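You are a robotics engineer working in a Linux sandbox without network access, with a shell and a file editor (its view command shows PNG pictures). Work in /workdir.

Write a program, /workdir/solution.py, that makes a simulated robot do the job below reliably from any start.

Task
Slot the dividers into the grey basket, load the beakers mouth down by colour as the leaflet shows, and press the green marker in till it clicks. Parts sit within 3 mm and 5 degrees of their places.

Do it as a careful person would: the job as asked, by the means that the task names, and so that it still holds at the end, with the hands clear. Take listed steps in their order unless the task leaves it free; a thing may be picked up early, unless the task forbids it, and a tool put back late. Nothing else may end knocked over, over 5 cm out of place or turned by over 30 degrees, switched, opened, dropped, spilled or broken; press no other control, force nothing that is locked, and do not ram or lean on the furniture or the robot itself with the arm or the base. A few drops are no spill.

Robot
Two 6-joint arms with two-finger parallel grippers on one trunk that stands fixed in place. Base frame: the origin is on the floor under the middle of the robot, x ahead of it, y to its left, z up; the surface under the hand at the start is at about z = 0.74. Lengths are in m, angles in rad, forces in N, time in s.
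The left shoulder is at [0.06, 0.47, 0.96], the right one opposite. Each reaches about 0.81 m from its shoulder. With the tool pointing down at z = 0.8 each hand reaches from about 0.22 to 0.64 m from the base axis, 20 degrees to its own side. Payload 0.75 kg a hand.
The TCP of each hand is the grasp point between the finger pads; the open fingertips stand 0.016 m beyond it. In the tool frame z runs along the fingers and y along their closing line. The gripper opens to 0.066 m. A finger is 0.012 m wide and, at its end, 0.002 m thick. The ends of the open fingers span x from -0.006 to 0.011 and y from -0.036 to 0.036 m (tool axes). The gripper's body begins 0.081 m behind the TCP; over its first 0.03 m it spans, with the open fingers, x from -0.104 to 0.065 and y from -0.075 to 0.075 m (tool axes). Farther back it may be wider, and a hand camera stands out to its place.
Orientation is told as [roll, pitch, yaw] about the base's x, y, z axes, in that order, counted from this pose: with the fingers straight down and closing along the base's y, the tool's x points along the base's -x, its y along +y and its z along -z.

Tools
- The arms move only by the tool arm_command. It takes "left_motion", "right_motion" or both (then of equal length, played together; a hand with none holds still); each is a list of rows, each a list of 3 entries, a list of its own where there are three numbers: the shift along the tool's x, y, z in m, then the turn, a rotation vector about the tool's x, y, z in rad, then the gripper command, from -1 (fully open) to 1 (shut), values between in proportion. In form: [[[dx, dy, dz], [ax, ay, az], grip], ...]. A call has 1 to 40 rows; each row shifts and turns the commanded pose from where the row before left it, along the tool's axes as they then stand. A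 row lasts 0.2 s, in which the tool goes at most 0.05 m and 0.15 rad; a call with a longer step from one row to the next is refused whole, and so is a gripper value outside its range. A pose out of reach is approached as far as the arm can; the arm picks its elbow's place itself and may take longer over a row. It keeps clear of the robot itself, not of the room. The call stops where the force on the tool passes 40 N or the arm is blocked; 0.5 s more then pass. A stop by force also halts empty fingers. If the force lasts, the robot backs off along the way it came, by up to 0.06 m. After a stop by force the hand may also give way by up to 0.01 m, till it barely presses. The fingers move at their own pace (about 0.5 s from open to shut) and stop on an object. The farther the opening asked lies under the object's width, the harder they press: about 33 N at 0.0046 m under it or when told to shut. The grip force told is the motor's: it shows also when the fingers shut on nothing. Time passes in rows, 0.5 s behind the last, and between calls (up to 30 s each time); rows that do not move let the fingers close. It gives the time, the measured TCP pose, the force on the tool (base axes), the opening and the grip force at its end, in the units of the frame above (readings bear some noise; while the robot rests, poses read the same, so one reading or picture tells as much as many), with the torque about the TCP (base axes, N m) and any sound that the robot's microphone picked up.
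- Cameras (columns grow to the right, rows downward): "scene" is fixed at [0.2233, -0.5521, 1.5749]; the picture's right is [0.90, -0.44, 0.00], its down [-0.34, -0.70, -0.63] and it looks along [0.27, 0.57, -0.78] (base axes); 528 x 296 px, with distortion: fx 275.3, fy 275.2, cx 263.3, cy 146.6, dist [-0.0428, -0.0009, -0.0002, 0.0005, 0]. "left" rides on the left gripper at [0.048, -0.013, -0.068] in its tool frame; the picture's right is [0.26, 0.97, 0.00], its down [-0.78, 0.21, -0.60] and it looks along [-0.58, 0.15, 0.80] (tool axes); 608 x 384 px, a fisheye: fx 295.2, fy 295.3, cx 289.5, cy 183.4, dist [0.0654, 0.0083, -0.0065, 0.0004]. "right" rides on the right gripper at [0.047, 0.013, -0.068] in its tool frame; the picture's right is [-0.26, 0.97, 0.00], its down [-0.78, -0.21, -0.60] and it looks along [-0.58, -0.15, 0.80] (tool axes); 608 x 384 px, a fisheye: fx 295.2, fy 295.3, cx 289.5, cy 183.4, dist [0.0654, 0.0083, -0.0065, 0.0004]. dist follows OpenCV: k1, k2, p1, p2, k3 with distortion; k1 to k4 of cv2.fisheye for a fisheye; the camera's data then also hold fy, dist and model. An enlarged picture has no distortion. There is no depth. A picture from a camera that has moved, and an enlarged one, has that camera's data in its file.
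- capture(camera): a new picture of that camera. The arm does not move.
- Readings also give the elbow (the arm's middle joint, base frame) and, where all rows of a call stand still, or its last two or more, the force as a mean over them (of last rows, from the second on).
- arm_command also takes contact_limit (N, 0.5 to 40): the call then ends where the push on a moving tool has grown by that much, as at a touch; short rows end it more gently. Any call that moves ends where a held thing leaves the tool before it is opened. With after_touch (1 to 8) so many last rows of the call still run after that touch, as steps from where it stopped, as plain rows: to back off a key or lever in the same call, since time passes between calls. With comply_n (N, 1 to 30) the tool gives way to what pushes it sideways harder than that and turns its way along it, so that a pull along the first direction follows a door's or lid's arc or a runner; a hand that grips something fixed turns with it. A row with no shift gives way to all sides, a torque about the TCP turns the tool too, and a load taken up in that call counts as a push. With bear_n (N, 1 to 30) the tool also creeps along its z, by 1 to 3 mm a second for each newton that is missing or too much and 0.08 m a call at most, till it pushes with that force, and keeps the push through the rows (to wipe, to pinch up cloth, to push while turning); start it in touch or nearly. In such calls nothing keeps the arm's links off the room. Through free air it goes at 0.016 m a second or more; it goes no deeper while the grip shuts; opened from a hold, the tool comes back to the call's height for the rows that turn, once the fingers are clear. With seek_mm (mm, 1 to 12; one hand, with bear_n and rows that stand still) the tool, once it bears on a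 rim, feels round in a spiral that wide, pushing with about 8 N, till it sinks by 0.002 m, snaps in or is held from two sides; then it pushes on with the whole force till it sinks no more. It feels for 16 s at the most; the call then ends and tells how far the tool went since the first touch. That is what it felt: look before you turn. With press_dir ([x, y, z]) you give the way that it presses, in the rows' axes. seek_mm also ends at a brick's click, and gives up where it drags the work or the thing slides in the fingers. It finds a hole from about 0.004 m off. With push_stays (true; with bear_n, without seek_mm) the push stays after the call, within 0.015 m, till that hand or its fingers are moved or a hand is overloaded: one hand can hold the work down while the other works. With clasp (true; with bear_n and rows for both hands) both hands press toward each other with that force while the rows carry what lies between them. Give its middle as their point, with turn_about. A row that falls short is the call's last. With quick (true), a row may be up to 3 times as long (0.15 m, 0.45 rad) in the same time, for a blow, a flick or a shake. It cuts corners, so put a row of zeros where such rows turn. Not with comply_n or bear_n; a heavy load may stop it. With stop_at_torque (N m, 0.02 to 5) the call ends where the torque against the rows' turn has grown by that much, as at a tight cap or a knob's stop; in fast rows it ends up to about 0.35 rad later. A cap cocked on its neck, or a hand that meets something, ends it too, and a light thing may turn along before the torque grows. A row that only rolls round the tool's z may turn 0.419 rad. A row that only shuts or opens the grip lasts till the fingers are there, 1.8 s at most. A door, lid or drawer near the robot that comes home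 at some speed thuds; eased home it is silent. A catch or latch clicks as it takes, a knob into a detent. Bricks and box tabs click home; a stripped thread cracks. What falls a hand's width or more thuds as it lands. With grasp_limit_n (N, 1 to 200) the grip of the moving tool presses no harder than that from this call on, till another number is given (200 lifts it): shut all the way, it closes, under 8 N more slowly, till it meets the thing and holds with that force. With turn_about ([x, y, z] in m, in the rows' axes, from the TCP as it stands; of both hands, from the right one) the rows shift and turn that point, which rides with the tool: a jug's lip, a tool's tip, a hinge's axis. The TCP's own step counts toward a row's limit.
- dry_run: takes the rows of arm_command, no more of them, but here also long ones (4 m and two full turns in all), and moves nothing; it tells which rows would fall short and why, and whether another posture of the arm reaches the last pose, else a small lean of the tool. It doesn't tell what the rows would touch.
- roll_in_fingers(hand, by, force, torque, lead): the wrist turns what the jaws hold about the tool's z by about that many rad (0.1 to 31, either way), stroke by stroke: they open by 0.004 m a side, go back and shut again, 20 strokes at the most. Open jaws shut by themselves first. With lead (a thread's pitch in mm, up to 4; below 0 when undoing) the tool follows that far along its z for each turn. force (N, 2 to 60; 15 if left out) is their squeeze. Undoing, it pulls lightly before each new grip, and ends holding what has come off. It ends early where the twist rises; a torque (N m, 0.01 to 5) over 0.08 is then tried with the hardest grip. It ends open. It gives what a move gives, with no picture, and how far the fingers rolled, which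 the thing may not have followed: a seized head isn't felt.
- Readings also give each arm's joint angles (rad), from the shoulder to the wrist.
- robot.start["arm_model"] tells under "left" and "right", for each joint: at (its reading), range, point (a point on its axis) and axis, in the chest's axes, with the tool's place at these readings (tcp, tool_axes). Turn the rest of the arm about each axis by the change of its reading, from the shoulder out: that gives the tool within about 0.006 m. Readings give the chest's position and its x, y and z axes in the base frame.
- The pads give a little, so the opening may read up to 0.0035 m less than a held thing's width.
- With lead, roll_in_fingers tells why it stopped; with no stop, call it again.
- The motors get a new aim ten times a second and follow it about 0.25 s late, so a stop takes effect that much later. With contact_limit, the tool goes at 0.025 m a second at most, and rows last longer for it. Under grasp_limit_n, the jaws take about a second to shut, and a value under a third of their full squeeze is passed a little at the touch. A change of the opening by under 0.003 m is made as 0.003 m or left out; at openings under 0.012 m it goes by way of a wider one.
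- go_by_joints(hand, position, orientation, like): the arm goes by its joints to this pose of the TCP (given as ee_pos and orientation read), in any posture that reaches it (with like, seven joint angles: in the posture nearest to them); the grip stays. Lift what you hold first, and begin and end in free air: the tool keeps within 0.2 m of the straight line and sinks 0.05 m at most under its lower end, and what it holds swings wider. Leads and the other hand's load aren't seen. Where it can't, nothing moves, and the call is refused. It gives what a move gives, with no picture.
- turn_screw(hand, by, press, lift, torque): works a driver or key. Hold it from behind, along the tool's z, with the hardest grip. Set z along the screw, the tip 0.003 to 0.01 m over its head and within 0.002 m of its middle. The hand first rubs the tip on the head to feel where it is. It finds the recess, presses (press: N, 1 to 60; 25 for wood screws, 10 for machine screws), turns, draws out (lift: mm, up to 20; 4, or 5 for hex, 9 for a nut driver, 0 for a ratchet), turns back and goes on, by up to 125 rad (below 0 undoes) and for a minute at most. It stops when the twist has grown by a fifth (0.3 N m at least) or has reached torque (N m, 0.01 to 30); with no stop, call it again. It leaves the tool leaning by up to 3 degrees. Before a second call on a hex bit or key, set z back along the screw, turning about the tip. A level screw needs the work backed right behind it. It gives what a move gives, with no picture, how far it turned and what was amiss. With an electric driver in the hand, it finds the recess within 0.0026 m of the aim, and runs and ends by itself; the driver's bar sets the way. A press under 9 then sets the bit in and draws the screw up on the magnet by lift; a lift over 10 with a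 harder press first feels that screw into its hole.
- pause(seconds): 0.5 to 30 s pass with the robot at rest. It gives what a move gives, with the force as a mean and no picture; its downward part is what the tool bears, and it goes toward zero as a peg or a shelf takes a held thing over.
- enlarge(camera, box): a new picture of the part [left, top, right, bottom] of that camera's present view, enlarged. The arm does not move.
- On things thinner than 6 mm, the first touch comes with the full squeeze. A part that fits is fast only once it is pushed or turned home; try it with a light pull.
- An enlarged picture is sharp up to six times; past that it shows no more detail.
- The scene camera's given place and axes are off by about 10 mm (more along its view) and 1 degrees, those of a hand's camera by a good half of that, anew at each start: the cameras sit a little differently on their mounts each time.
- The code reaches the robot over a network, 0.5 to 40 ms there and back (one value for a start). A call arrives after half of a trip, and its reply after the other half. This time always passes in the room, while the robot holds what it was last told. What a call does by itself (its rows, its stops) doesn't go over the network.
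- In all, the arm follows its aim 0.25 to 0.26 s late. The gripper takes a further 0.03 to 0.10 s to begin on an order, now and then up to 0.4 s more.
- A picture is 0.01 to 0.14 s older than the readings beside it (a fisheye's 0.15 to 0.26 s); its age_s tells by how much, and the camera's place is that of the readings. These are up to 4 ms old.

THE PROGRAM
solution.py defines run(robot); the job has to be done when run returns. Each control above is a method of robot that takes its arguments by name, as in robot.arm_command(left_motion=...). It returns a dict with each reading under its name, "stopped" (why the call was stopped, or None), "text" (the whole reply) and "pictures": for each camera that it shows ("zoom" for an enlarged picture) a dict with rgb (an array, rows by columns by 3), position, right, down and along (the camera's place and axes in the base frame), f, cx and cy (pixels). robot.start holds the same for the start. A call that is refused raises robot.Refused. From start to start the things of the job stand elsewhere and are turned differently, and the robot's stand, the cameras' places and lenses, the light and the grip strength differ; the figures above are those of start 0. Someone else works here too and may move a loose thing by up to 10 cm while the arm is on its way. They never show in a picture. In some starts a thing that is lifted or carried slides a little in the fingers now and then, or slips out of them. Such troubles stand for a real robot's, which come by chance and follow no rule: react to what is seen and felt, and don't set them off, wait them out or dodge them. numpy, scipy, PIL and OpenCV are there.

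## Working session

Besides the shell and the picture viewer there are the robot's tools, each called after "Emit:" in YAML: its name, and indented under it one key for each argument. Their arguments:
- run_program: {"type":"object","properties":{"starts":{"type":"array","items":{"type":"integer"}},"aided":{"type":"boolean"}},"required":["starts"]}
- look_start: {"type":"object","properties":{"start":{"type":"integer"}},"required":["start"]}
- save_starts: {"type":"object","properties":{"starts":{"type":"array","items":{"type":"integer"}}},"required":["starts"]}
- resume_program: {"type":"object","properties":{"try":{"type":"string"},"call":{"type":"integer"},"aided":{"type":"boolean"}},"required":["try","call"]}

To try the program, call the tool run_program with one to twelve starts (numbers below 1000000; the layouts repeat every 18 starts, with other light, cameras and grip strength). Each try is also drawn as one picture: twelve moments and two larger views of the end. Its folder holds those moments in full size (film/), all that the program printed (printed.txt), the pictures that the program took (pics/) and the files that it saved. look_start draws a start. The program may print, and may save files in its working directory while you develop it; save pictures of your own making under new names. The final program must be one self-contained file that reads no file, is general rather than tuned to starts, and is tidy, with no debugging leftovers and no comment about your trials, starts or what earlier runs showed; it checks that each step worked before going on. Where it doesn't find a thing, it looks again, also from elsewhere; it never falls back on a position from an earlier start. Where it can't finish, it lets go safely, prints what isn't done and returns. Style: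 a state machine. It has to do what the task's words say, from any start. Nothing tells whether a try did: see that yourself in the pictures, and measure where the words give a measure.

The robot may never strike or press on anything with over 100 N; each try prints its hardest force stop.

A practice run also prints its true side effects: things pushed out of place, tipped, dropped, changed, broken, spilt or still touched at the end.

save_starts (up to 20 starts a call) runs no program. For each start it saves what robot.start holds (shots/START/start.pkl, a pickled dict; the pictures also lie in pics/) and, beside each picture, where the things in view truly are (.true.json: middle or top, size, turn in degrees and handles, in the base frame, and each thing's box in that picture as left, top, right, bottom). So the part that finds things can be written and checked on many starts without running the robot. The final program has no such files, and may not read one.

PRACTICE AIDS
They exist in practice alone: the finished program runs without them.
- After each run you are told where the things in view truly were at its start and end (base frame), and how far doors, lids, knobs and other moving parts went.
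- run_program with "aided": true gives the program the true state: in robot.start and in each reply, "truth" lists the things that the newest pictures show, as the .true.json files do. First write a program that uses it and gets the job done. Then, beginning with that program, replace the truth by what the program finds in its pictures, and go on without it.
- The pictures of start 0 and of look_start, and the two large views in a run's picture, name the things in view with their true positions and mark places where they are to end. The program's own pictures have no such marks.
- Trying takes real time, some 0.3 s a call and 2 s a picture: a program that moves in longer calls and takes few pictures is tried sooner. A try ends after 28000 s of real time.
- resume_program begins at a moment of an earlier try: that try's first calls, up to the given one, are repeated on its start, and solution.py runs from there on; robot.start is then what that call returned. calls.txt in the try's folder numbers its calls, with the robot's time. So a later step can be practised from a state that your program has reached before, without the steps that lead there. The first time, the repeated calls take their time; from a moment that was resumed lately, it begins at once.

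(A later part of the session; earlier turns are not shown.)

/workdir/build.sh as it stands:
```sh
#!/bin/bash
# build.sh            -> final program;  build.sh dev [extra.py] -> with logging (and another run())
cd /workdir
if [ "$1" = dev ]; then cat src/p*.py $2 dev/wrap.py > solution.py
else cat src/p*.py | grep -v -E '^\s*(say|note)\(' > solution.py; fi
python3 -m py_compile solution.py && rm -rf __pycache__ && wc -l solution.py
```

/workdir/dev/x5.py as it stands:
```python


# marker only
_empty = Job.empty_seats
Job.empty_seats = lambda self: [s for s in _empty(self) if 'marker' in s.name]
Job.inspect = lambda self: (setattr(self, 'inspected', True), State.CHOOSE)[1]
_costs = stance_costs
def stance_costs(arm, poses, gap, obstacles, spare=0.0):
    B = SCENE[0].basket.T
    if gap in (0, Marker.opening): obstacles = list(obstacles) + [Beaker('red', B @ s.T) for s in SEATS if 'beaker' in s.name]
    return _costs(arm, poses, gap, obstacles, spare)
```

```bash
cd /workdir; cat src/p7*.py
```

```text
# ----------------------------------------------------------------------------------------------
# The job
# ----------------------------------------------------------------------------------------------

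HOVER = TALLEST + 0.035
ALONG_PADS = np.array([1, 0, 1, 0, 1, 0])
ACROSS_PADS = np.array([0, 1, 0, 1, 0, 1])
MOST_TROUBLES = 12
MOST_DRAGS = 6
MOST_CARRIES = 8
MOST_PRESSES = 8
CAP_LEVER = 1.6


class State(enum.Enum):
    CALIBRATE = 'calibrate'
    SCAN = 'scan'
    CHOOSE = 'choose'
    PICK = 'pick'
    DRAG = 'drag'
    SLOT = 'slot'
    SET = 'set_down'
    INSERT = 'insert'
    PRESS = 'press'
    CHECK = 'check'
    INSPECT = 'inspect'
    RECOVER = 'recover'
    PUT_BACK = 'put_back'
    FINISH = 'finish'
    DONE = 'done'


CARRY = {Basket: State.DRAG, Divider: State.SLOT, Beaker: State.SET, Marker: State.INSERT}


def is_down(heights):
    """Whether a divider whose ends are seen at these heights stands on the basket's floor."""
    return heights.mean() < 0.003 and heights.max() < 0.005


class Job:
    """The state machine: each state is a method that gives the next state, and any trouble leads to RECOVER."""

    def __init__(self, robot):
        self.robot, self.scene = robot, Scene(robot)
        self.planner = Planner(self.scene)
        self.move, self.inspected, self.counts = None, False, collections.Counter()
        self.last_seen = SCAN_SPOTS[0]

    def run(self):
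        state = State.CALIBRATE
        while state is not State.DONE:
            say(state.name)
            try:
                state = getattr(self, state.value)()
            except (Trouble, self.robot.Refused) as trouble:
                say('TROUBLE', trouble)
                print(f'{state.name.lower()}: {trouble}')
                self.counts['troubles in a row'] += 1
                if state is State.PICK or state in CARRY.values():
                    self.move.arm.mishaps.append((self.move.start if state is State.PICK else self.move.end) @ self.move.grasp)
                if state is State.FINISH:
                    state = State.DONE
                else:
                    state = State.RECOVER if self.counts['troubles in a row'] < MOST_TROUBLES else State.FINISH
        for seat in self.empty_seats():
            print(f'not done: a {seat.name} is not in its place')

    def seated(self, part):
        return not self.scene.is_held(part) and any(seat.holds(part, self.scene.basket) for seat in SEATS)

    def empty_seats(self):
        things = [part for part in self.scene.things if not self.scene.is_held(part)]
        return [seat for seat in SEATS if not any(seat.holds(part, self.scene.basket) for part in things)]

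    # -- Finding and choosing -------------------------------------------------------------------

    def calibrate(self):
        self.counts['calibrations'] += 1
        if self.counts['calibrations'] > 4:
            return State.FINISH
        self.scene.calibrate()
        self.scene.find_front()
        return State.SCAN

    def scan(self):
        self.counts['scans'] += 1
        self.scene.scan(self.last_seen, (0.0, 0.8, -0.8, 1.4)[(self.counts['scans'] - 1) % 4])
        return State.CHOOSE

    def choose(self):
        scene, empty = self.scene, self.empty_seats()
        holder = next((arm for arm in scene.arms if arm.holds), None)
        before_marker = len(empty) == 1 and not holder
        if (not empty or before_marker) and not self.inspected:
            return State.INSPECT
        if not empty:
            return State.FINISH
        name = empty[0].name
        seats = [seat for seat in empty if seat.name == name]
        parts = [part for part in scene.named(name) if not self.seated(part)]
        if len(parts) < len(seats) and self.counts['scans'] < 4 and not holder:
            return State.SCAN
        self.counts['scans'] = 0
        if holder:
            self.move = self.planner.move_on(holder, empty)
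            if self.move:
                return CARRY[type(self.move.part)]
        elif any(isinstance(part, Marker) and scene.in_basket(part) for part in parts):
            self.move = self.planner.press_move(parts[0])
            if self.move:
                return State.PRESS if self.counts['presses'] < MOST_PRESSES else State.FINISH
            parts = []
        self.move = self.next_move(empty, seats, [] if holder else parts)
        if not self.move or self.counts[self.move.part.name] > MOST_CARRIES * max(1, len(scene.named(self.move.part.name))):
            return State.PUT_BACK if holder else State.FINISH
        say('move', self.move.arm.side, self.move.part.name, 'from', self.move.start[:3, 3] * 1e3, 'to', self.move.end[:3, 3] * 1e3, 'final' if self.move.final else 'cell' if self.move.seat else '', 'tilt %.2f' % np.arcsin(self.move.grasp[0, 2]))
        return State.PICK

    def next_move(self, empty, seats, parts):
        """Stands a fallen beaker up, or brings the basket into reach, or else takes one of some parts towards its seats."""
        planner, standing = self.planner, [part for part in parts if not part.toppled]
        move = next(filter(None, (planner.righting_move(part) for part in self.scene.things if part.toppled and parts)), None)
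        if not move and self.counts['drags'] < MOST_DRAGS:
            stage = [seat for seat in empty if ('divider' in seat.name) == ('divider' in seats[0].name)]
            move = planner.basket_move(stage, 1.0 if self.counts['drags'] < 3 else 2.0)
        return move or (planner.next_move(standing, seats) if standing else None)

    # -- Taking ---------------------------------------------------------------------------------

    def confirm(self, arm, part):
        """Looks at a part from above it, and tells whether it is about where it was."""
        scene = self.scene
        view = scene.look(arm)
        if isinstance(part, Round):
            scene.review(view)
            shade = 0.15 * scene.in_basket(part)
            there = part in scene.things and (scene.sight(scene.look(arm, part.corners(0.012)), part, 0.009, shade) or part.toppled)
            if not there:
                self.mislay(part, arm)
        elif scene.on_stand(part):
            there = not scene.stand_has_moved(view)
            if not there:
                scene.forget_stand()
        else:
            there = scene.sight_basket(view)
            if not there:
                scene.find_basket(arm)
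        return there

    def mislay(self, part, arm):
        """Forgets a part that is not where it was thought to be."""
        scene = self.scene
        inside = scene.in_basket(part)
        if part in scene.things:
            scene.things.remove(part)
        if inside:
            scene.review(scene.find_basket(arm))

    def pick(self):
        scene, move = self.scene, self.move
        arm, part, planned = move.arm, move.part, move.part.T
        self.last_seen = part.place
        self.counts[part.name] += 1
        scene.park(scene.other(arm))
        arm.set_gap(move.opening)
        goal = move.start @ move.grasp
        scene.travel(arm, goal, 0.06 if part.toppled else HOVER - apply(goal, PINCH)[2])
        if not self.confirm(arm, part):
            arm.mishaps.append(goal)
            return State.CHOOSE
        pinch = apply(goal, PINCH)
        way = apply(part.T @ inverse(planned), pinch) - pinch
        if np.linalg.norm(way) > 0.008:
            return State.CHOOSE
        start = shift(way) @ about(pinch, turn(yaw_of(part.T @ inverse(planned)))) @ move.start
        goal = start @ move.grasp
        arm.hoist(goal, 0.03)
        arm.settle(arm.above(goal, 0.03), level=0.002, height=0.006, tries=3)
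        arm.hoist(goal, 0, 0.01)
        if not arm.settle(goal) and np.linalg.norm(arm.miss(goal)[:3]) > 0.005:
            raise Trouble(f'the {arm.side} hand cannot get round the {part.name}')
        arm.set_gap(0, part.squeeze)
        say('  gap', arm.gap * 1e3, arm.miss(goal) * 1e3)
        if not max(move.width - 0.005, 0.0012) < arm.gap < move.width + 0.004:
            scene.things = [other for other in scene.things if other is not part]
            raise Trouble(f'the {arm.side} hand has missed the {part.name}')
        if part is not scene.basket:
            miss = pose_vector(inverse(arm.tool) @ goal)
            arm.bear(part, arm.tool @ small_pose(miss * ALONG_PADS) @ inverse(move.grasp))
            part.origin, self.inspected = start, False
            arm.hoist(goal, 0.025, 0.007, free=False)
        return CARRY[type(part)]

    # -- Carrying and putting -------------------------------------------------------------------

    def drag(self):
        """Slides the basket, which the hand holds by a wall, to where its seats are in better reach."""
        scene, move = self.scene, self.move
        arm, grasp = move.arm, inverse(scene.basket.T) @ move.arm.tool
        self.counts['drags'] += 1
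        try:
            arm.line(move.end @ grasp, 0.004, free=False)
            arm.relax()
        finally:
            scene.shift_base(scene.basket, levelled(arm.tool @ inverse(grasp)))
        arm.set_gap(move.opening)
        scene.find_basket(arm)
        return State.CHOOSE

    def goal(self):
        """The tool's pose that has the held part at its destination."""
        move = self.move
        move.end = self.planner.berth(move.arm, self.scene.basket.T @ move.seat.T if move.seat else move.end, move.end)
        if move.end is None:
            raise Trouble(f'the {move.part.name} cannot be put down as it is held')
        return move.end @ inverse(move.arm.hold)

    def feet(self):
        return apply(self.move.arm.hold, self.move.part.feet)

    def look_down(self):
        """A picture from the carrying hand. The basket is placed anew by it, or else by one from the watching hand."""
        scene, arm = self.scene, self.move.arm
        view, trust = scene.look(arm), 0.0 if isinstance(self.move.part, Beaker) else 1.0
        if self.move.seat and not scene.sight_basket(view, trust) and not scene.sight_basket(scene.look(scene.other(arm)), 0):
            raise Trouble('the basket is not where it was')
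        return view

    def post_watcher(self):
        """Has the other hand watch a seat from the side; after trouble, from elsewhere."""
        scene, move = self.scene, self.move
        watcher, aside = scene.other(move.arm), (0, 1, -1)[self.counts['troubles in a row'] % 3]
        if isinstance(move.part, Divider):
            scene.aim_across(watcher, move.end @ shift(0.045 * UP) @ turn(0.3 * aside), 0.6)
        elif move.seat:
            scene.aim(watcher, (move.end[:3, 3] + scene.basket.place) / 2 + 0.04 * UP, 0.34, 0.7 * aside, 0.2)

    def bring(self):
        """Carries the part to above its destination."""
        scene, move = self.scene, self.move
        goal = move.end @ move.grasp
        scene.park(scene.other(move.arm))
        scene.travel(move.arm, goal, TALLEST + 0.02 - move.end[2, 3] - move.part.feet[:, 2].min())
        self.post_watcher()
        return self.look_down()

    def measure_load(self, view):
        """Measures how the part sits in the fingers, by a view from their own hand or else from the watching one."""
        scene, arm = self.scene, self.move.arm
        if not scene.sight_load(view, arm, ALONG_PADS + ACROSS_PADS) and self.move.seat:
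            self.watch()

    def come_to(self, height, level):
        """Brings the part's feet to some height straight above their place."""
        arm, goal = self.move.arm, self.goal()
        arm.line(arm.above(goal, arm.tool[2, 3] - goal[2, 3]))
        arm.hoist(goal, height, 0.01)
        arm.settle(arm.above(goal, height), self.feet(), level)

    def let_go(self):
        arm, part = self.move.arm, self.move.part
        if not isinstance(part, Beaker):
            arm.relax()
        arm.set_gap(part.opening)
        part.T, part.unfinished = self.move.end, not self.move.final
        part.settings += 1
        self.counts['troubles in a row'] = 0
        return State.CHECK

    def side_view(self):
        """A picture of the part and the basket from the hand that does not carry."""
        scene = self.scene
        view = scene.look(scene.other(self.move.arm), np.vstack([self.move.part.corners(0.01), scene.basket.corners()]))
        if not scene.sight_basket(view, 0):
            raise Trouble('the basket is not where it was')
        return view

    def watch(self):
        """Measures from the side how the part has slid or tipped in the fingers; gives its feet's heights over their places."""
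        scene, arm, view = self.scene, self.move.arm, self.side_view()
        if not scene.sight_load(view, arm, ALONG_PADS):
            closer = scene.look(view.arm, arm.load.corners(0.015))
            closer.pose = view.pose
            if not scene.sight_load(closer, arm, ALONG_PADS):
                raise Trouble(f'the {arm.load.name} is not to be made out in the hand')
        feet = apply(inverse(self.move.end) @ arm.load.T, arm.load.feet)
        say('  feet', feet.ravel() * 1e3)
        return feet[:, 2]

    def tip_back(self):
        """Tips the divider in the fingers till it is held as planned, by bearing its lower end on the basket's rim."""
        move, arm, divider = self.move, self.move.arm, self.move.part
        planned = move.end @ move.grasp
        low, high = sorted(apply(planned, self.feet()), key=lambda foot: foot[2])
        drop, pinch = (high - low)[2] / 2, apply(inverse(arm.hold), PINCH)
        if drop < 0.005:
            return
        way = 0.025 * unit((low - high) * [1, 1, 0]) + (RIM - FLOOR) * UP
        goal = arm.above(shift(way + apply(move.end, pinch) - apply(planned, PINCH)) @ planned, 0)
        arm.hoist(arm.tool, max(0.0, goal[2, 3] + drop + 0.012 - arm.tool[2, 3]), 0.007, free=False)
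        arm.line(arm.above(goal, arm.tool[2, 3] - goal[2, 3]))
        arm.hoist(goal, drop + 0.006, 0.01)
        arm.lower(goal, step=0.004)
        arm.bear(divider, shift(apply(arm.tool, PINCH) - apply(move.end, pinch)) @ move.end)
        arm.hoist(goal, 0.018, 0.007, free=False)
        say('  tipped back', drop * 1e3)
        self.watch()

    def slot(self):
        """Slots the divider into its grooves, with the other hand's camera watching from the side."""
        arm, entry = self.move.arm, RIM - FLOOR + 0.005
        self.bring()
        self.watch()
        for _ in range(4):
            self.tip_back()
            self.come_to(entry + 0.002, 0.0015)
            self.look_down()
            self.watch()
            goal, middle = self.goal(), self.feet().mean(0)
            arm.settle(arm.above(goal, entry), self.feet(), 0.0005)
            arm.lower(arm.above(goal, entry - 0.018), middle, 0.005)
            say('  in', arm.miss(goal, middle) * 1e3)
            if self.watch().max() < entry - 0.013:
                arm.lower(goal, middle)
                arm.push(goal, 4.0, middle)
                say('  down', arm.miss(goal, middle) * 1e3)
                if is_down(self.watch()):
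                    return self.let_go()
            arm.hoist(goal, entry + 0.012, 0.007, free=False)
            self.watch()
        raise Trouble('the divider does not go into its grooves')

    def set_down(self):
        """Stands the beaker in its cell, or on the table for the other hand."""
        scene, move, arm = self.scene, self.move, self.move.arm
        view = self.bring()
        self.measure_load(view)
        scene.review(view)
        if scene.occupant(move.end, move.part):
            raise Trouble('something stands where the beaker is to go')
        self.come_to(0.06, 0.002)
        self.measure_load(self.look_down())
        self.come_to(0.012, 0.0015)
        goal, foot = arm.above(self.goal(), 0.0015), self.feet()[0]
        arm.line(goal, 0.004)
        arm.settle(goal, [foot], 0.0005, 0.0012)
        say('  down', arm.miss(goal, foot) * 1e3)
        if arm.miss(goal, foot)[2] < -0.008:
            raise Trouble('the beaker does not get down to the floor')
        return self.let_go()

    def insert(self):
        """Sets the marker's pin in the socket and lets go."""
        scene, arm, marker = self.scene, self.move.arm, self.move.part
        self.bring()
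        scene.sounds.clear()
        self.measure_load(scene.look(arm, marker.corners(0.012)))
        for _ in range(3):
            self.come_to(PIN_LENGTH + 0.006, 0.0015)
            self.look_down()
            self.measure_load(scene.look(arm, marker.corners(0.012)))
            goal, pin = self.goal(), self.feet()[0]
            arm.settle(arm.above(goal, PIN_LENGTH + 0.003), [pin], 0.0005)
            arm.lower(arm.above(goal, MARKER_STROKE - 0.002), pin, 0.003, 0.005, 0.7)
            self.measure_load(scene.look(arm, marker.corners(0.012)))
            say('  in', arm.miss(goal, pin) * 1e3, (apply(inverse(self.move.end) @ marker.T, marker.feet[0]) - marker.feet[0]) * 1e3)
            if (marker.place - self.move.end[:3, 3])[2] < MARKER_STROKE + 0.0013:
                self.let_go()
                marker.T, marker.unfinished = shift(MARKER_STROKE * UP) @ marker.T, True
                arm.hoist(arm.tool, 0.03, 0.006, free=False)
                self.move = self.planner.press_move(marker)
                return State.PRESS if self.move else State.CHOOSE
            arm.hoist(goal, PIN_LENGTH + 0.012, 0.005, free=False)
        raise Trouble('the marker does not go into its socket')

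    def sight_cap(self):
        """Lifts the hand off the marker, and measures how far that is from its seat."""
        scene, arm, marker = self.scene, self.move.arm, self.move.part
        arm.hoist(arm.tool, self.move.end[2, 3] + 0.046 - apply(arm.tool, FINGERTIP)[2], 0.006, free=False)
        arm.set_gap(marker.opening)
        offset = scene.sight_in_socket(self.look_down(), marker)
        return scene.sight_in_socket(self.side_view(), marker) if offset is None else offset

    def bear_on_cap(self, offset, upright, most):
        """Sets the shut fingertips on the cap, draws it upright and presses ever harder while it stays so, till it clicks."""
        scene, arm, axes = self.scene, self.move.arm, self.scene.basket.T[:3, :3]
        stance = scene.basket.T @ self.move.seat.T @ self.move.grasp
        goal = aim = shift(axes @ [*upright, offset[2]]) @ stance
        touch, force = shift(axes @ [*(CAP_LEVER * (offset[:2] - upright)), 0]) @ goal, 3
        scene.sounds.clear()
        arm.set_gap(0)
        arm.line(arm.above(touch, arm.tool[2, 3] - touch[2, 3]))
        arm.hoist(touch, 0.004, 0.005)
        arm.settle(arm.above(touch, 0.004), [FINGERTIP], 0.0005, 0.001)
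        arm.line(touch, 0.002, free=False)
        say('  touch', arm.miss(touch, FINGERTIP) * 1e3, (touch - goal)[:2, 3] * 1e3)
        arm.push(touch, force, FINGERTIP)
        say('  push', force, arm.miss(touch, FINGERTIP) * 1e3, arm.reply[arm.side + '_ft_force'])
        for _ in range(16):
            arm.push(shift(-(arm.miss(goal, FINGERTIP)[2] + 0.001) * UP) @ aim, force, FINGERTIP)
            say('  push', force, arm.miss(goal, FINGERTIP) * 1e3, arm.reply[arm.side + '_ft_force'])
            drift = arm.miss(goal, FINGERTIP)[:2]
            aim = shift(*(0.6 * drift), 0) @ aim
            force += 3 * (np.linalg.norm(drift) < 0.0012)
            if 'snap' in scene.sounds or force > most or np.linalg.norm(drift) > 0.005:
                break
        arm.relax()

    def press(self):
        """Presses the marker in till it clicks, and looks that it stays down."""
        scene, arm, marker, upright = self.scene, self.move.arm, self.move.part, None
        scene.park(scene.other(arm))
        scene.travel(arm, self.move.end @ self.move.grasp, 0.03)
        self.post_watcher()
        while True:
            offset = self.sight_cap()
            if 'snap' in scene.sounds and (offset is None or offset[2] < 0.75 * MARKER_STROKE):
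                marker.T, marker.unfinished, marker.fixed = scene.basket.T @ shift(SOCKET), False, True
                say('placed', marker.name, [0], offset)
                return State.CHOOSE
            self.counts['presses'] += 1
            if offset is None or self.counts['presses'] > MOST_PRESSES:
                scene.things.remove(marker)
                raise Trouble('the marker has not clicked')
            upright = 0.6 * offset[:2] if upright is None else 0.5 * upright
            self.bear_on_cap(offset, upright, min(22 + 3 * self.counts['presses'], 34))

    # -- Checking -------------------------------------------------------------------------------

    def check(self):
        """Draws the hand back and looks where the part has come to rest."""
        scene, arm, part = self.scene, self.move.arm, self.move.part
        self.last_seen = part.place
        arm.hoist(arm.tool, HOVER - apply(arm.tool, PINCH)[2], 0.01)
        if isinstance(part, Divider):
            view, seat = self.side_view(), scene.basket.T @ self.move.seat.T
            T, fit = part.locate_held(view, scene.parts, 0.0006)
            feet = apply(inverse(seat) @ T, part.feet)
            say('  seated %.2f %d' % (fit.match, fit.count), feet.ravel() * 1e3)
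            note('part', part.name, T, T, view.pose)
            if not part.good(fit):
                scene.things.remove(part)
            elif np.abs(feet[:, 1]).max() > 0.005 or not is_down(feet[:, 2]):
                part.T, part.unfinished = T, True
        else:
            scene.examine(part, arm)
        say('placed', part.name, self.move.seat and np.array(self.move.seat.error(part, scene.basket)) * 1e3, self.seated(part))
        return State.CHOOSE

    def inspect(self):
        """Measures all beakers in the basket once more, each from above."""
        scene = self.scene
        unseen = {part: inverse(scene.basket.T) @ part.T for part in scene.things if isinstance(part, Beaker) and scene.in_basket(part)}
        while unseen:
            chosen = max(unseen, key=lambda part: part.place[1])
            view = scene.examine(chosen, min(scene.arms, key=lambda arm: np.linalg.norm(chosen.place - arm.chain.shoulder)))
            for part in list(unseen):
                clear = view.overlooks(part.place, 0.88) and part.coloured(view, scene.parts)[0] > 0.9
                if part is chosen or part not in scene.things or (clear and scene.sight(view, part)):
                    before = scene.basket.T @ unseen.pop(part)
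                    if np.linalg.norm(before[:3, 3] - part.place) < 0.002:
                        part.T = between(before, part.T, 0.5)
        self.inspected = True
        return State.CHOOSE

    def recover(self):
        """Gets the hands clear, and looks again at what a hand had to do with."""
        scene = self.scene
        for arm in scene.arms:
            arm.wait()
            if arm.load and not arm.holds:
                self.last_seen = arm.load.place
                scene.things.remove(arm.load)
                arm.load = None
            if not arm.load and arm.grip == 1:
                arm.set_gap(min(arm.gap + 0.016, OPEN_GAP))
            try:
                scene.rise(arm)
            except Trouble:
                arm.shrug()
        if scene.front is None:
            return State.CALIBRATE
        scene.review(scene.find_basket(next(arm for arm in scene.arms if not arm.load)))
        return State.CHOOSE

    def put_back(self):
        """Sets what a hand holds down where it was taken."""
        scene = self.scene
        for arm in [arm for arm in scene.arms if arm.holds]:
            part, goal = arm.load, arm.load.origin @ inverse(arm.hold)
            scene.park(scene.other(arm))
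            scene.travel(arm, goal, 0.03)
            arm.settle(arm.above(goal, 0.03), apply(arm.hold, part.feet))
            arm.lower(arm.above(goal, 0))
            arm.relax()
            arm.set_gap(part.opening)
            part.T = part.origin
            scene.rise(arm)
        return State.CHOOSE

    def finish(self):
        """Empties the hands and takes them away."""
        self.put_back()
        for arm in self.scene.arms:
            self.scene.park(arm)
        return State.DONE


def run(robot):
    Job(robot).run()
```

```bash
cd /workdir; ./build.sh dev dev/x5.py; grep -n "def press_move" -A28 src/p5*.py; grep -n "def push" -A28 src/p4*.py; grep -n "def sight_in_socket" -A32 src/p6*.py
```

```text
2849 solution.py
227:    def press_move(self, marker):
228-        """The easiest stance that has the shut fingers' edge flat on the seated marker and little twist on the forearm."""
229-        seat, others = self.scene.basket.T @ SEATS[-1].T, [part for part in self.scene.parts if part is not marker]
230-        grasps = np.array([turn(yaw) @ shift(marker.height * UP) @ pose(rot([lean, 0, 0]) @ TOOL_DOWN)
231-                           @ shift(-FINGERTIP - [0, np.clip(0.04 * lean, -0.002, 0.002), 0])
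232-                           for yaw in marker.turns for lean in np.arange(-12, 13) * 0.05])
233-        facing_away = 0.3 * grasps[:, 1, 0]
234-        costs = np.array([stance_costs(arm, seat @ grasps, 0, others, 0.006) + 6 * arm.chain.posture(seat @ grasps)[0] ** 2
235-                          + facing_away for arm in self.scene.arms])
236-        side, k = np.unravel_index(costs.argmin(), costs.shape)
237-        say('press', side, 'cost %.1f lean %.2f' % (costs.min(), lean_of(grasps[k] @ pose(TOOL_DOWN))), np.array(self.scene.arms[side].chain.posture(seat @ grasps[k])), self.scene.arms[side].chain.slack(seat @ grasps[k]), hand_room((seat @ grasps[k])[None], 0, others))
238-        return Move(self.scene.arms[side], marker, grasps[k], seat, seat, SEATS[-1], True) if np.isfinite(costs.min()) else None
239-
240-    def berth(self, arm, T, liked):
241-        """The pose T for the part in a hand, turned the way that suits the hand, or None if no way will do."""
242-        part, grasp = arm.load, inverse(arm.hold)
243-        obstacles = [other for other in self.scene.parts if other is not part]
244-        nearest = max((T @ turn(angle) for angle in part.turns), key=lambda turned: turned[:3, 0] @ liked[:3, 0])
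245-        tool = nearest @ grasp
246-        if arm.chain.slack(tool) > -part.overreach and hand_room(tool[None], part.opening, obstacles)[0] > -0.002:
247-            return nearest
248-        stances = Stances(arm, part, T, obstacles, [grasp])
249-        return stances.poses[0] if np.isfinite(stances.cost[0]) else None
250-
251-    def move_on(self, arm, seats):
252-        """Where the part that a hand holds can go: to one of the seats, or else to a stop. A divider may be tipped for it."""
253-        scene, part = self.scene, arm.load
254-        tips = np.arange(-8, 9) * 0.06 if isinstance(part, Divider) else np.zeros(1)
255-        grasps = [inverse(arm.hold) @ about(PINCH, pose(rot([0, tip, 0]))) for tip in tips]
313:    def push(self, goal, force, point=PINCH, rows=4):
314-        """Bears straight down with a force at the pose goal, by leading each joint as far as it will yield."""
315-        strain = self._jacobian(point)[2] * -force / JOINT_STIFFNESS
316-        lag = self.friction.lag(np.tanh(strain / Friction.BAND))
317-        target = self.chain.within_limits(self._joint_path([goal])[0] + strain + lag)
318-        poses = [self.chain.tool(self.command + s * (target - self.command)) for s in np.linspace(0, 1, rows + 1)]
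319-        self.command = target
320-        return self._send(sum((self._rows(inverse(a) @ b) for a, b in zip(poses, poses[1:])), []) + self._rows(np.eye(4)))
321-
322-    def relax(self):
323-        """Takes the strain out of the joints, so that the hand stays where it is when it lets go."""
324-        self.push(self.tool, 0.0, rows=2)
325-
326-    def wait(self, seconds=0.5):
327-        self._take(self.robot.pause(seconds=seconds))
328-
329-    def set_gap(self, gap, squeeze=200):
330-        self.grip, self.load = float(np.clip(1 - 2 * gap / OPEN_GAP, -1, 1)), None
331-        self._send(self._rows(np.eye(4)), grasp_limit_n=squeeze)
332-
333-    def bear(self, part, T):
334-        """Notes that the fingers hold a part, which is at the pose T now."""
335-        self.load, self.hold, part.T = part, inverse(self.tool) @ T, T
336-
337-    def frame(self, points):
338-        """The box of this hand's picture that holds some points, or None if enlarging would not pay."""
339-        uv, size = self.lens.project(apply(inverse(self.camera), points)), self.lens.size
340-        low, high = np.clip(uv.min(0) - 12, 0, size), np.clip(uv.max(0) + 12, 0, size)
341-        half = np.minimum(np.maximum((high - low) / 2, max(52, 0.3 * np.max(high - low))), size / 2)
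359:    def sight_in_socket(self, view, marker):
360-        """How far the marker's middle is from its seat, in the basket's axes, or None if a view does not show it there."""
361-        seat = inverse(view.pose) @ self.basket.T @ shift(SOCKET)
362-        fits = [marker.refine(view, seat @ shift(height * UP), self.parts, [0.0006, 0.0006, 0.004, 0.04, 0.04, 0.02], 0.003)
363-                for height in (0, MARKER_STROKE)]
364-        fit = best_fit(fits)
365-        offset = apply(inverse(seat) @ fit.T, marker.middle) - marker.middle
366-        say('  socket %.2f %d' % (fit.match, fit.count), offset * 1e3)
367-        note('part', marker.name, view.pose @ fit.T, view.pose @ fit.T, view.pose)
368-        return offset if marker.good(fit) and np.hypot(*offset[:2]) < 0.004 else None
369-
370-    def forget_stand(self):
371-        self.things, self.stand = [part for part in self.things if not self.on_stand(part)], None
372-
373-    def read_stand(self, arm, near):
374-        """Looks at the stand from above, and at which divider is in which of its clips."""
375-        self.park(self.other(arm))
376-        for yaw in (0, 0.8, -0.8):
377-            self.aim(arm, near, 0.36, yaw, -0.2)
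378-            view = self.look(arm)
379-            stand, match = Stand.find(view)
380-            say('read stand %.2f' % match, stand and [part.colour for part in stand.stock(view)])
381-            if match > 0.84:
382-                self.forget_stand()
383-                self.stand, stock = stand, stand.stock(view)
384-                self.things += [part for part in stock if part.colour == 'black'
385-                                or part.good(part.locate(view, stock, 0.002, *part.play)[1])]
386-            if not stand or not self.lacks_dividers():
387-                return
388-            near = stand.place
389-
390-    def lacks_dividers(self):
391-        return any('divider' in name for name in self.lacking())
```

Emit:
run_program:
  starts: [73,75,91,93,109,111,87,89,92,95]
  aided: true

```text
start 73: the program ran to its end; ended at 357 s after 245 calls; force stops 0; side effects: none; picture: runs/025_start73/film.png
truly, at the start (base frame, m): grey beaker basket middle [0.478, 0.018, 0.766], turned 82.0 degrees; long black divider middle [0.454, 0.346, 0.768], turned -97.0 degrees; short white divider middle [0.506, 0.34, 0.768], turned 83.0 degrees; long black divider middle [0.558, 0.334, 0.768], turned -97.0 degrees; short white divider middle [0.609, 0.328, 0.768], turned 83.0 degrees; blue beaker middle [0.39, -0.197, 0.784], turned 83.0 degrees; blue beaker middle [0.54, -0.295, 0.784], turned 101.0 degrees; blue beaker middle [0.728, -0.345, 0.784], turned 103.0 degrees; yellow beaker middle [0.421, -0.283, 0.784], turned 116.0 degrees; yellow beaker middle [0.571, -0.39, 0.784], turned 109.0 degrees; yellow beaker middle [0.633, -0.209, 0.784], turned 65.0 degrees; red beaker middle [0.39, -0.381, 0.784], turned 93.0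 degrees; red beaker middle [0.536, -0.174, 0.784], turned 68.0 degrees; red beaker middle [0.631, -0.293, 0.784], turned 94.0 degrees; green marker middle [0.352, 0.251, 0.756], turned -51.0 degrees; marker block middle [0.352, 0.251, 0.747], turned -51.0 degrees
truly, at the end (base frame, m): grey beaker basket middle [0.449, 0.048, 0.766], turned 99.0 degrees; long black divider middle [0.454, 0.346, 0.768], turned -97.0 degrees; short white divider middle [0.506, 0.34, 0.768], turned 83.0 degrees; long black divider middle [0.558, 0.334, 0.768], turned -97.0 degrees; short white divider middle [0.609, 0.328, 0.768], turned 83.0 degrees; blue beaker middle [0.39, -0.197, 0.784], turned 83.0 degrees; blue beaker middle [0.54, -0.295, 0.784], turned 101.0 degrees; blue beaker middle [0.728, -0.345, 0.784], turned 103.0 degrees; yellow beaker middle [0.421, -0.283, 0.784], turned 116.0 degrees; yellow beaker middle [0.571, -0.39, 0.784], turned 109.0 degrees; yellow beaker middle [0.633, -0.209, 0.784], turned 65.0 degrees; red beaker middle [0.39, -0.381, 0.784], turned 93.0 degrees; red beaker middle [0.536, -0.174, 0.784], turned 68.0 degrees; red beaker middle [0.631, -0.293, 0.784], turned 94.0 degrees; green marker middle [0.557, 0.065, 0.795], turned 173.0 degrees; divider stand middle [0.532, 0.337, 0.75], turned -97.0 degrees

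start 75: the program ran to its end; ended at 308 s after 197 calls; force stops 0; side effects: none; picture: runs/025_start75/film.png
truly, at the start (base frame, m): grey beaker basket middle [0.482, 0.007, 0.766], turned 54.0 degrees; long black divider middle [0.454, 0.299, 0.768], turned -72.0 degrees; short white divider middle [0.503, 0.315, 0.768], turned 108.0 degrees; long black divider middle [0.553, 0.331, 0.768], turned -72.0 degrees; short white divider middle [0.602, 0.347, 0.768], turned 108.0 degrees; blue beaker middle [0.394, -0.22, 0.784], turned 100.0 degrees; blue beaker middle [0.499, -0.283, 0.784], turned 103.0 degrees; blue beaker middle [0.566, -0.375, 0.784], turned 103.0 degrees; yellow beaker middle [0.367, -0.303, 0.784], turned 89.0 degrees; yellow beaker middle [0.483, -0.415, 0.784], turned 86.0 degrees; yellow beaker middle [0.605, -0.206, 0.784], turned 94.0 degrees; red beaker middle [0.341, -0.426, 0.784], turned 78.0 degrees; red beaker middle [0.481, -0.205, 0.784], turned 90.0 degrees; red beaker middle [0.593, -0.291, 0.784], turned 95.0 degrees; green marker middle [0.295, 0.247, 0.756], turned -102.0 degrees; marker block middle [0.295, 0.247, 0.747], turned -102.0 degrees
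truly, at the end (base frame, m): grey beaker basket middle [0.411, 0.08, 0.766], turned 66.0 degrees; long black divider middle [0.454, 0.299, 0.768], turned -72.0 degrees; short white divider middle [0.503, 0.315, 0.768], turned 108.0 degrees; long black divider middle [0.553, 0.331, 0.768], turned -72.0 degrees; short white divider middle [0.602, 0.347, 0.768], turned 108.0 degrees; blue beaker middle [0.394, -0.22, 0.784], turned 100.0 degrees; blue beaker middle [0.499, -0.283, 0.784], turned 103.0 degrees; blue beaker middle [0.566, -0.375, 0.784], turned 103.0 degrees; yellow beaker middle [0.367, -0.303, 0.784], turned 89.0 degrees; yellow beaker middle [0.483, -0.415, 0.784], turned 86.0 degrees; yellow beaker middle [0.605, -0.206, 0.784], turned 94.0 degrees; red beaker middle [0.341, -0.426, 0.784], turned 78.0 degrees; red beaker middle [0.481, -0.205, 0.784], turned 90.0 degrees; green marker middle [0.511, 0.035, 0.795], turned -160.0 degrees; black filter handle middle [0.35, 0.65, 0.765], turned -90.0 degrees; handle block middle [0.35, 0.65, 0.747], turned -90.0 degrees

start 91: the program ran to its end; ended at 337 s after 218 calls; force stops 0; side effects: none; picture: runs/025_start91/film.png
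truly, at the start (base frame, m): grey beaker basket middle [0.478, 0.018, 0.766], turned 82.0 degrees; long black divider middle [0.454, 0.346, 0.768], turned -97.0 degrees; short white divider middle [0.506, 0.34, 0.768], turned 83.0 degrees; long black divider middle [0.558, 0.334, 0.768], turned -97.0 degrees; short white divider middle [0.609, 0.328, 0.768], turned 83.0 degrees; blue beaker middle [0.39, -0.197, 0.784], turned 83.0 degrees; blue beaker middle [0.54, -0.296, 0.784], turned 101.0 degrees; blue beaker middle [0.728, -0.345, 0.784], turned 103.0 degrees; yellow beaker middle [0.421, -0.283, 0.784], turned 116.0 degrees; yellow beaker middle [0.571, -0.39, 0.784], turned 109.0 degrees; yellow beaker middle [0.632, -0.209, 0.784], turned 65.0 degrees; red beaker middle [0.39, -0.381, 0.784], turned 93.0 degrees; red beaker middle [0.536, -0.174, 0.784], turned 68.0 degrees; red beaker middle [0.631, -0.293, 0.784], turned 94.0 degrees; green marker middle [0.352, 0.251, 0.756], turned -51.0 degrees; marker block middle [0.352, 0.251, 0.747], turned -51.0 degrees
truly, at the end (base frame, m): grey beaker basket middle [0.452, 0.047, 0.766], turned 99.0 degrees; long black divider middle [0.454, 0.346, 0.768], turned -97.0 degrees; short white divider middle [0.506, 0.34, 0.768], turned 83.0 degrees; long black divider middle [0.558, 0.334, 0.768], turned -97.0 degrees; short white divider middle [0.609, 0.328, 0.768], turned 83.0 degrees; blue beaker middle [0.39, -0.197, 0.784], turned 83.0 degrees; blue beaker middle [0.54, -0.296, 0.784], turned 101.0 degrees; blue beaker middle [0.728, -0.345, 0.784], turned 103.0 degrees; yellow beaker middle [0.421, -0.283, 0.784], turned 116.0 degrees; yellow beaker middle [0.571, -0.39, 0.784], turned 109.0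 degrees; yellow beaker middle [0.632, -0.209, 0.784], turned 65.0 degrees; red beaker middle [0.39, -0.381, 0.784], turned 93.0 degrees; red beaker middle [0.536, -0.174, 0.784], turned 68.0 degrees; red beaker middle [0.631, -0.293, 0.784], turned 94.0 degrees; green marker middle [0.561, 0.064, 0.795], turned 81.0 degrees; steel baffle middle [0.565, 0.581, 0.749], turned -90.0 degrees

start 93: the program ran to its end; ended at 313 s after 205 calls; force stops 0; side effects: none; picture: runs/025_start93/film.png
truly, at the start (base frame, m): grey beaker basket middle [0.482, 0.007, 0.766], turned 54.0 degrees; long black divider middle [0.454, 0.3, 0.768], turned -72.0 degrees; short white divider middle [0.503, 0.316, 0.768], turned 108.0 degrees; long black divider middle [0.553, 0.331, 0.768], turned -72.0 degrees; short white divider middle [0.602, 0.347, 0.768], turned 108.0 degrees; blue beaker middle [0.394, -0.219, 0.784], turned 100.0 degrees; blue beaker middle [0.499, -0.283, 0.784], turned 104.0 degrees; blue beaker middle [0.567, -0.374, 0.784], turned 103.0 degrees; yellow beaker middle [0.367, -0.303, 0.784], turned 89.0 degrees; yellow beaker middle [0.483, -0.414, 0.784], turned 86.0 degrees; yellow beaker middle [0.605, -0.205, 0.784], turned 94.0 degrees; red beaker middle [0.341, -0.426, 0.784], turned 78.0 degrees; red beaker middle [0.481, -0.205, 0.784], turned 90.0 degrees; red beaker middle [0.593, -0.291, 0.784], turned 95.0 degrees; green marker middle [0.295, 0.247, 0.756], turned -102.0 degrees; marker block middle [0.295, 0.247, 0.747], turned -102.0 degrees
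truly, at the end (base frame, m): grey beaker basket middle [0.413, 0.078, 0.766], turned 66.0 degrees; long black divider middle [0.454, 0.3, 0.768], turned -72.0 degrees; short white divider middle [0.503, 0.316, 0.768], turned 108.0 degrees; long black divider middle [0.553, 0.331, 0.768], turned -72.0 degrees; short white divider middle [0.602, 0.347, 0.768], turned 108.0 degrees; blue beaker middle [0.394, -0.219, 0.784], turned 100.0 degrees; blue beaker middle [0.499, -0.283, 0.784], turned 104.0 degrees; blue beaker middle [0.567, -0.374, 0.784], turned 103.0 degrees; yellow beaker middle [0.367, -0.303, 0.784], turned 89.0 degrees; yellow beaker middle [0.483, -0.414, 0.784], turned 86.0 degrees; yellow beaker middle [0.605, -0.205, 0.784], turned 94.0 degrees; red beaker middle [0.341, -0.426, 0.784], turned 78.0 degrees; red beaker middle [0.481, -0.205, 0.784], turned 90.0 degrees; red beaker middle [0.593, -0.291, 0.784], turned 95.0 degrees; green marker middle [0.513, 0.034, 0.795], turned -160.0 degrees; black filter handle middle [0.35, 0.65, 0.765], turned -90.0 degrees

start 109: the program ran to its end; ended at 354 s after 249 calls; force stops 0; side effects: none; picture: runs/025_start109/film.png
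truly, at the start (base frame, m): grey beaker basket middle [0.478, 0.018, 0.766], turned 82.0 degrees; long black divider middle [0.454, 0.346, 0.768], turned -97.0 degrees; short white divider middle [0.506, 0.34, 0.768], turned 83.0 degrees; long black divider middle [0.558, 0.334, 0.768], turned -97.0 degrees; short white divider middle [0.609, 0.328, 0.768], turned 83.0 degrees; blue beaker middle [0.39, -0.197, 0.784], turned 83.0 degrees; blue beaker middle [0.54, -0.296, 0.784], turned 101.0 degrees; blue beaker middle [0.728, -0.345, 0.784], turned 103.0 degrees; yellow beaker middle [0.421, -0.283, 0.784], turned 116.0 degrees; yellow beaker middle [0.571, -0.39, 0.784], turned 109.0 degrees; yellow beaker middle [0.632, -0.209, 0.784], turned 65.0 degrees; red beaker middle [0.39, -0.381, 0.784], turned 93.0 degrees; red beaker middle [0.536, -0.174, 0.784], turned 68.0 degrees; red beaker middle [0.631, -0.293, 0.784], turned 94.0 degrees; green marker middle [0.352, 0.251, 0.756], turned -51.0 degrees; marker block middle [0.352, 0.251, 0.747], turned -51.0 degrees
truly, at the end (base frame, m): grey beaker basket middle [0.45, 0.051, 0.766], turned 105.0 degrees; long black divider middle [0.454, 0.346, 0.768], turned -97.0 degrees; short white divider middle [0.506, 0.34, 0.768], turned 83.0 degrees; long black divider middle [0.558, 0.334, 0.768], turned -97.0 degrees; short white divider middle [0.609, 0.328, 0.768], turned 83.0 degrees; blue beaker middle [0.39, -0.197, 0.784], turned 83.0 degrees; blue beaker middle [0.54, -0.296, 0.784], turned 101.0 degrees; blue beaker middle [0.728, -0.345, 0.784], turned 103.0 degrees; yellow beaker middle [0.421, -0.283, 0.784], turned 116.0 degrees; yellow beaker middle [0.571, -0.39, 0.784], turned 109.0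 degrees; yellow beaker middle [0.632, -0.209, 0.784], turned 65.0 degrees; red beaker middle [0.39, -0.381, 0.784], turned 93.0 degrees; red beaker middle [0.536, -0.174, 0.784], turned 68.0 degrees; red beaker middle [0.631, -0.293, 0.784], turned 94.0 degrees; green marker middle [0.556, 0.08, 0.795], turned 168.0 degrees; steel baffle middle [0.565, 0.581, 0.749], turned -90.0 degrees

start 111: the program ran to its end; ended at 306 s after 194 calls; force stops 0; side effects: none; picture: runs/025_start111/film.png
truly, at the start (base frame, m): grey beaker basket middle [0.482, 0.007, 0.766], turned 54.0 degrees; long black divider middle [0.454, 0.299, 0.768], turned -72.0 degrees; short white divider middle [0.503, 0.315, 0.768], turned 108.0 degrees; long black divider middle [0.553, 0.331, 0.768], turned -72.0 degrees; short white divider middle [0.602, 0.347, 0.768], turned 108.0 degrees; blue beaker middle [0.394, -0.22, 0.784], turned 100.0 degrees; blue beaker middle [0.499, -0.283, 0.784], turned 103.0 degrees; blue beaker middle [0.566, -0.375, 0.784], turned 103.0 degrees; yellow beaker middle [0.367, -0.303, 0.784], turned 89.0 degrees; yellow beaker middle [0.483, -0.415, 0.784], turned 86.0 degrees; yellow beaker middle [0.605, -0.206, 0.784], turned 94.0 degrees; red beaker middle [0.341, -0.426, 0.784], turned 78.0 degrees; red beaker middle [0.481, -0.205, 0.784], turned 90.0 degrees; red beaker middle [0.593, -0.291, 0.784], turned 95.0 degrees; green marker middle [0.295, 0.247, 0.756], turned -102.0 degrees; marker block middle [0.295, 0.247, 0.747], turned -102.0 degrees
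truly, at the end (base frame, m): grey beaker basket middle [0.415, 0.076, 0.766], turned 66.0 degrees; long black divider middle [0.454, 0.299, 0.768], turned -72.0 degrees; short white divider middle [0.503, 0.315, 0.768], turned 108.0 degrees; long black divider middle [0.553, 0.331, 0.768], turned -72.0 degrees; short white divider middle [0.602, 0.347, 0.768], turned 108.0 degrees; blue beaker middle [0.394, -0.22, 0.784], turned 100.0 degrees; blue beaker middle [0.499, -0.283, 0.784], turned 103.0 degrees; blue beaker middle [0.566, -0.375, 0.784], turned 103.0 degrees; yellow beaker middle [0.367, -0.303, 0.784], turned 89.0 degrees; yellow beaker middle [0.483, -0.415, 0.784], turned 86.0 degrees; yellow beaker middle [0.605, -0.206, 0.784], turned 94.0 degrees; red beaker middle [0.341, -0.426, 0.784], turned 78.0 degrees; red beaker middle [0.481, -0.205, 0.784], turned 90.0 degrees; red beaker middle [0.593, -0.291, 0.784], turned 95.0 degrees; green marker middle [0.516, 0.031, 0.795], turned 75.0 degrees; black filter handle middle [0.35, 0.65, 0.765], turned -90.0 degrees

start 87: the program ran to its end; ended at 315 s after 205 calls; force stops 0; side effects: none; picture: runs/025_start87/film.png
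truly, at the start (base frame, m): grey beaker basket middle [0.532, 0.062, 0.766], turned 22.0 degrees; long black divider middle [0.521, 0.358, 0.768], turned -89.0 degrees; short white divider middle [0.573, 0.359, 0.768], turned 91.0 degrees; long black divider middle [0.625, 0.359, 0.768], turned -89.0 degrees; short white divider middle [0.677, 0.36, 0.768], turned 91.0 degrees; blue beaker middle [0.407, -0.158, 0.784], turned 61.0 degrees; blue beaker middle [0.501, -0.249, 0.784], turned 93.0 degrees; blue beaker middle [0.653, -0.324, 0.784], turned 86.0 degrees; yellow beaker middle [0.41, -0.261, 0.784], turned 85.0 degrees; yellow beaker middle [0.549, -0.355, 0.784], turned 83.0 degrees; yellow beaker middle [0.647, -0.173, 0.784], turned 92.0 degrees; red beaker middle [0.449, -0.381, 0.784], turned 65.0 degrees; red beaker middle [0.505, -0.153, 0.784], turned 82.0 degrees; red beaker middle [0.631, -0.247, 0.784], turned 90.0 degrees; green marker middle [0.373, 0.268, 0.756], turned -109.0 degrees; marker block middle [0.373, 0.268, 0.747], turned -109.0 degrees
truly, at the end (base frame, m): grey beaker basket middle [0.464, 0.089, 0.766], turned -2.0 degrees; long black divider middle [0.521, 0.358, 0.768], turned -89.0 degrees; short white divider middle [0.573, 0.359, 0.768], turned 91.0 degrees; long black divider middle [0.625, 0.359, 0.768], turned -89.0 degrees; short white divider middle [0.677, 0.36, 0.768], turned 91.0 degrees; blue beaker middle [0.407, -0.158, 0.784], turned 61.0 degrees; blue beaker middle [0.501, -0.249, 0.784], turned 93.0 degrees; blue beaker middle [0.653, -0.324, 0.784], turned 86.0 degrees; yellow beaker middle [0.41, -0.261, 0.784], turned 85.0 degrees; yellow beaker middle [0.549, -0.355, 0.784], turned 83.0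 degrees; yellow beaker middle [0.647, -0.173, 0.784], turned 92.0 degrees; red beaker middle [0.449, -0.381, 0.784], turned 65.0 degrees; red beaker middle [0.505, -0.153, 0.784], turned 82.0 degrees; red beaker middle [0.631, -0.247, 0.784], turned 90.0 degrees; green marker middle [0.461, -0.021, 0.794], turned -9.0 degrees; marker block middle [0.371, 0.269, 0.747], turned -109.0 degrees

start 89: the program ran to its end; ended at 291 s after 202 calls; force stops 0; side effects: none; picture: runs/025_start89/film.png
truly, at the start (base frame, m): grey beaker basket middle [0.392, 0.024, 0.766], turned -3.0 degrees; long black divider middle [0.407, 0.28, 0.768], turned -53.0 degrees; short white divider middle [0.448, 0.312, 0.768], turned 127.0 degrees; long black divider middle [0.49, 0.343, 0.768], turned -53.0 degrees; short white divider middle [0.531, 0.375, 0.768], turned 127.0 degrees; blue beaker middle [0.302, -0.149, 0.784], turned 91.0 degrees; blue beaker middle [0.42, -0.235, 0.784], turned 101.0 degrees; blue beaker middle [0.531, -0.367, 0.784], turned 85.0 degrees; yellow beaker middle [0.313, -0.257, 0.784], turned 98.0 degrees; yellow beaker middle [0.445, -0.346, 0.784], turned 68.0 degrees; yellow beaker middle [0.584, -0.142, 0.784], turned 59.0 degrees; red beaker middle [0.336, -0.372, 0.784], turned 98.0 degrees; red beaker middle [0.445, -0.151, 0.784], turned 88.0 degrees; red beaker middle [0.56, -0.275, 0.784], turned 119.0 degrees; green marker middle [0.283, 0.202, 0.756], turned -66.0 degrees; marker block middle [0.283, 0.202, 0.747], turned -66.0 degrees
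truly, at the end (base frame, m): grey beaker basket middle [0.392, 0.025, 0.766], turned -3.0 degrees; long black divider middle [0.407, 0.28, 0.768], turned -53.0 degrees; short white divider middle [0.448, 0.312, 0.768], turned 127.0 degrees; long black divider middle [0.49, 0.343, 0.768], turned -53.0 degrees; short white divider middle [0.531, 0.375, 0.768], turned 127.0 degrees; blue beaker middle [0.302, -0.149, 0.784], turned 91.0 degrees; blue beaker middle [0.42, -0.235, 0.784], turned 101.0 degrees; blue beaker middle [0.531, -0.367, 0.784], turned 85.0 degrees; yellow beaker middle [0.313, -0.257, 0.784], turned 98.0 degrees; yellow beaker middle [0.445, -0.346, 0.784], turned 68.0 degrees; yellow beaker middle [0.584, -0.142, 0.784], turned 59.0 degrees; red beaker middle [0.336, -0.372, 0.784], turned 98.0 degrees; red beaker middle [0.445, -0.151, 0.784], turned 88.0 degrees; red beaker middle [0.56, -0.275, 0.784], turned 119.0 degrees; green marker middle [0.387, -0.085, 0.795], turned 10.0 degrees; divider stand middle [0.469, 0.328, 0.75], turned -53.0 degrees

start 92: the program ran to its end; ended at 296 s after 196 calls; force stops 0; side effects: none; picture: runs/025_start92/film.png
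truly, at the start (base frame, m): grey beaker basket middle [0.463, 0.072, 0.766], turned -12.0 degrees; long black divider middle [0.468, 0.375, 0.768], turned -98.0 degrees; short white divider middle [0.519, 0.368, 0.768], turned 82.0 degrees; long black divider middle [0.571, 0.361, 0.768], turned -98.0 degrees; short white divider middle [0.622, 0.354, 0.768], turned 82.0 degrees; blue beaker middle [0.324, -0.151, 0.784], turned 68.0 degrees; blue beaker middle [0.463, -0.245, 0.784], turned 58.0 degrees; blue beaker middle [0.668, -0.354, 0.784], turned 114.0 degrees; yellow beaker middle [0.343, -0.236, 0.784], turned 84.0 degrees; yellow beaker middle [0.484, -0.375, 0.784], turned 100.0 degrees; yellow beaker middle [0.578, -0.131, 0.784], turned 84.0 degrees; red beaker middle [0.346, -0.371, 0.784], turned 122.0 degrees; red beaker middle [0.444, -0.152, 0.784], turned 89.0 degrees; red beaker middle [0.562, -0.271, 0.784], turned 112.0 degrees; green marker middle [0.365, 0.322, 0.756], turned -79.0 degrees; marker block middle [0.365, 0.322, 0.747], turned -79.0 degrees
truly, at the end (base frame, m): grey beaker basket middle [0.463, 0.071, 0.766], turned -12.0 degrees; long black divider middle [0.468, 0.375, 0.768], turned -98.0 degrees; short white divider middle [0.519, 0.368, 0.768], turned 82.0 degrees; long black divider middle [0.571, 0.361, 0.768], turned -98.0 degrees; short white divider middle [0.622, 0.354, 0.768], turned 82.0 degrees; blue beaker middle [0.324, -0.151, 0.784], turned 68.0 degrees; blue beaker middle [0.463, -0.245, 0.784], turned 58.0 degrees; blue beaker middle [0.668, -0.354, 0.784], turned 114.0 degrees; yellow beaker middle [0.343, -0.236, 0.784], turned 84.0 degrees; yellow beaker middle [0.484, -0.375, 0.784], turned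 100.0 degrees; yellow beaker middle [0.578, -0.131, 0.784], turned 84.0 degrees; red beaker middle [0.346, -0.371, 0.784], turned 122.0 degrees; red beaker middle [0.444, -0.152, 0.784], turned 89.0 degrees; red beaker middle [0.562, -0.271, 0.784], turned 112.0 degrees; green marker middle [0.44, -0.037, 0.795], turned 33.0 degrees; marker block middle [0.365, 0.322, 0.747], turned -79.0 degrees

start 95: the program ran to its end; ended at 266 s after 182 calls; force stops 0; side effects: none; picture: runs/025_start95/film.png
truly, at the start (base frame, m): grey beaker basket middle [0.499, 0.048, 0.766], turned -171.0 degrees; long black divider middle [0.494, 0.383, 0.768], turned -112.0 degrees; short white divider middle [0.542, 0.363, 0.768], turned 68.0 degrees; long black divider middle [0.59, 0.344, 0.768], turned -112.0 degrees; short white divider middle [0.638, 0.324, 0.768], turned 68.0 degrees; blue beaker middle [0.366, -0.167, 0.784], turned 83.0 degrees; blue beaker middle [0.471, -0.238, 0.784], turned 87.0 degrees; blue beaker middle [0.584, -0.379, 0.784], turned 70.0 degrees; yellow beaker middle [0.338, -0.253, 0.784], turned 76.0 degrees; yellow beaker middle [0.465, -0.377, 0.784], turned 84.0 degrees; yellow beaker middle [0.571, -0.167, 0.784], turned 90.0 degrees; red beaker middle [0.386, -0.352, 0.784], turned 82.0 degrees; red beaker middle [0.467, -0.155, 0.784], turned 116.0 degrees; red beaker middle [0.683, -0.249, 0.784], turned 105.0 degrees; green marker middle [0.307, 0.18, 0.756], turned -94.0 degrees; marker block middle [0.307, 0.18, 0.747], turned -94.0 degrees
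truly, at the end (base frame, m): grey beaker basket middle [0.499, 0.048, 0.766], turned -171.0 degrees; long black divider middle [0.494, 0.383, 0.768], turned -112.0 degrees; short white divider middle [0.542, 0.363, 0.768], turned 68.0 degrees; long black divider middle [0.59, 0.344, 0.768], turned -112.0 degrees; short white divider middle [0.638, 0.324, 0.768], turned 68.0 degrees; blue beaker middle [0.366, -0.167, 0.784], turned 83.0 degrees; blue beaker middle [0.471, -0.238, 0.784], turned 87.0 degrees; blue beaker middle [0.584, -0.379, 0.784], turned 70.0 degrees; yellow beaker middle [0.338, -0.253, 0.784], turned 76.0 degrees; yellow beaker middle [0.465, -0.377, 0.784], turned 84.0 degrees; yellow beaker middle [0.571, -0.167, 0.784], turned 90.0 degrees; red beaker middle [0.386, -0.352, 0.784], turned 82.0 degrees; red beaker middle [0.467, -0.155, 0.784], turned 116.0 degrees; red beaker middle [0.683, -0.249, 0.784], turned 105.0 degrees; green marker middle [0.48, 0.157, 0.795], turned -107.0 degrees; steel baffle middle [0.515, 0.631, 0.749], turned -90.0 degrees
```

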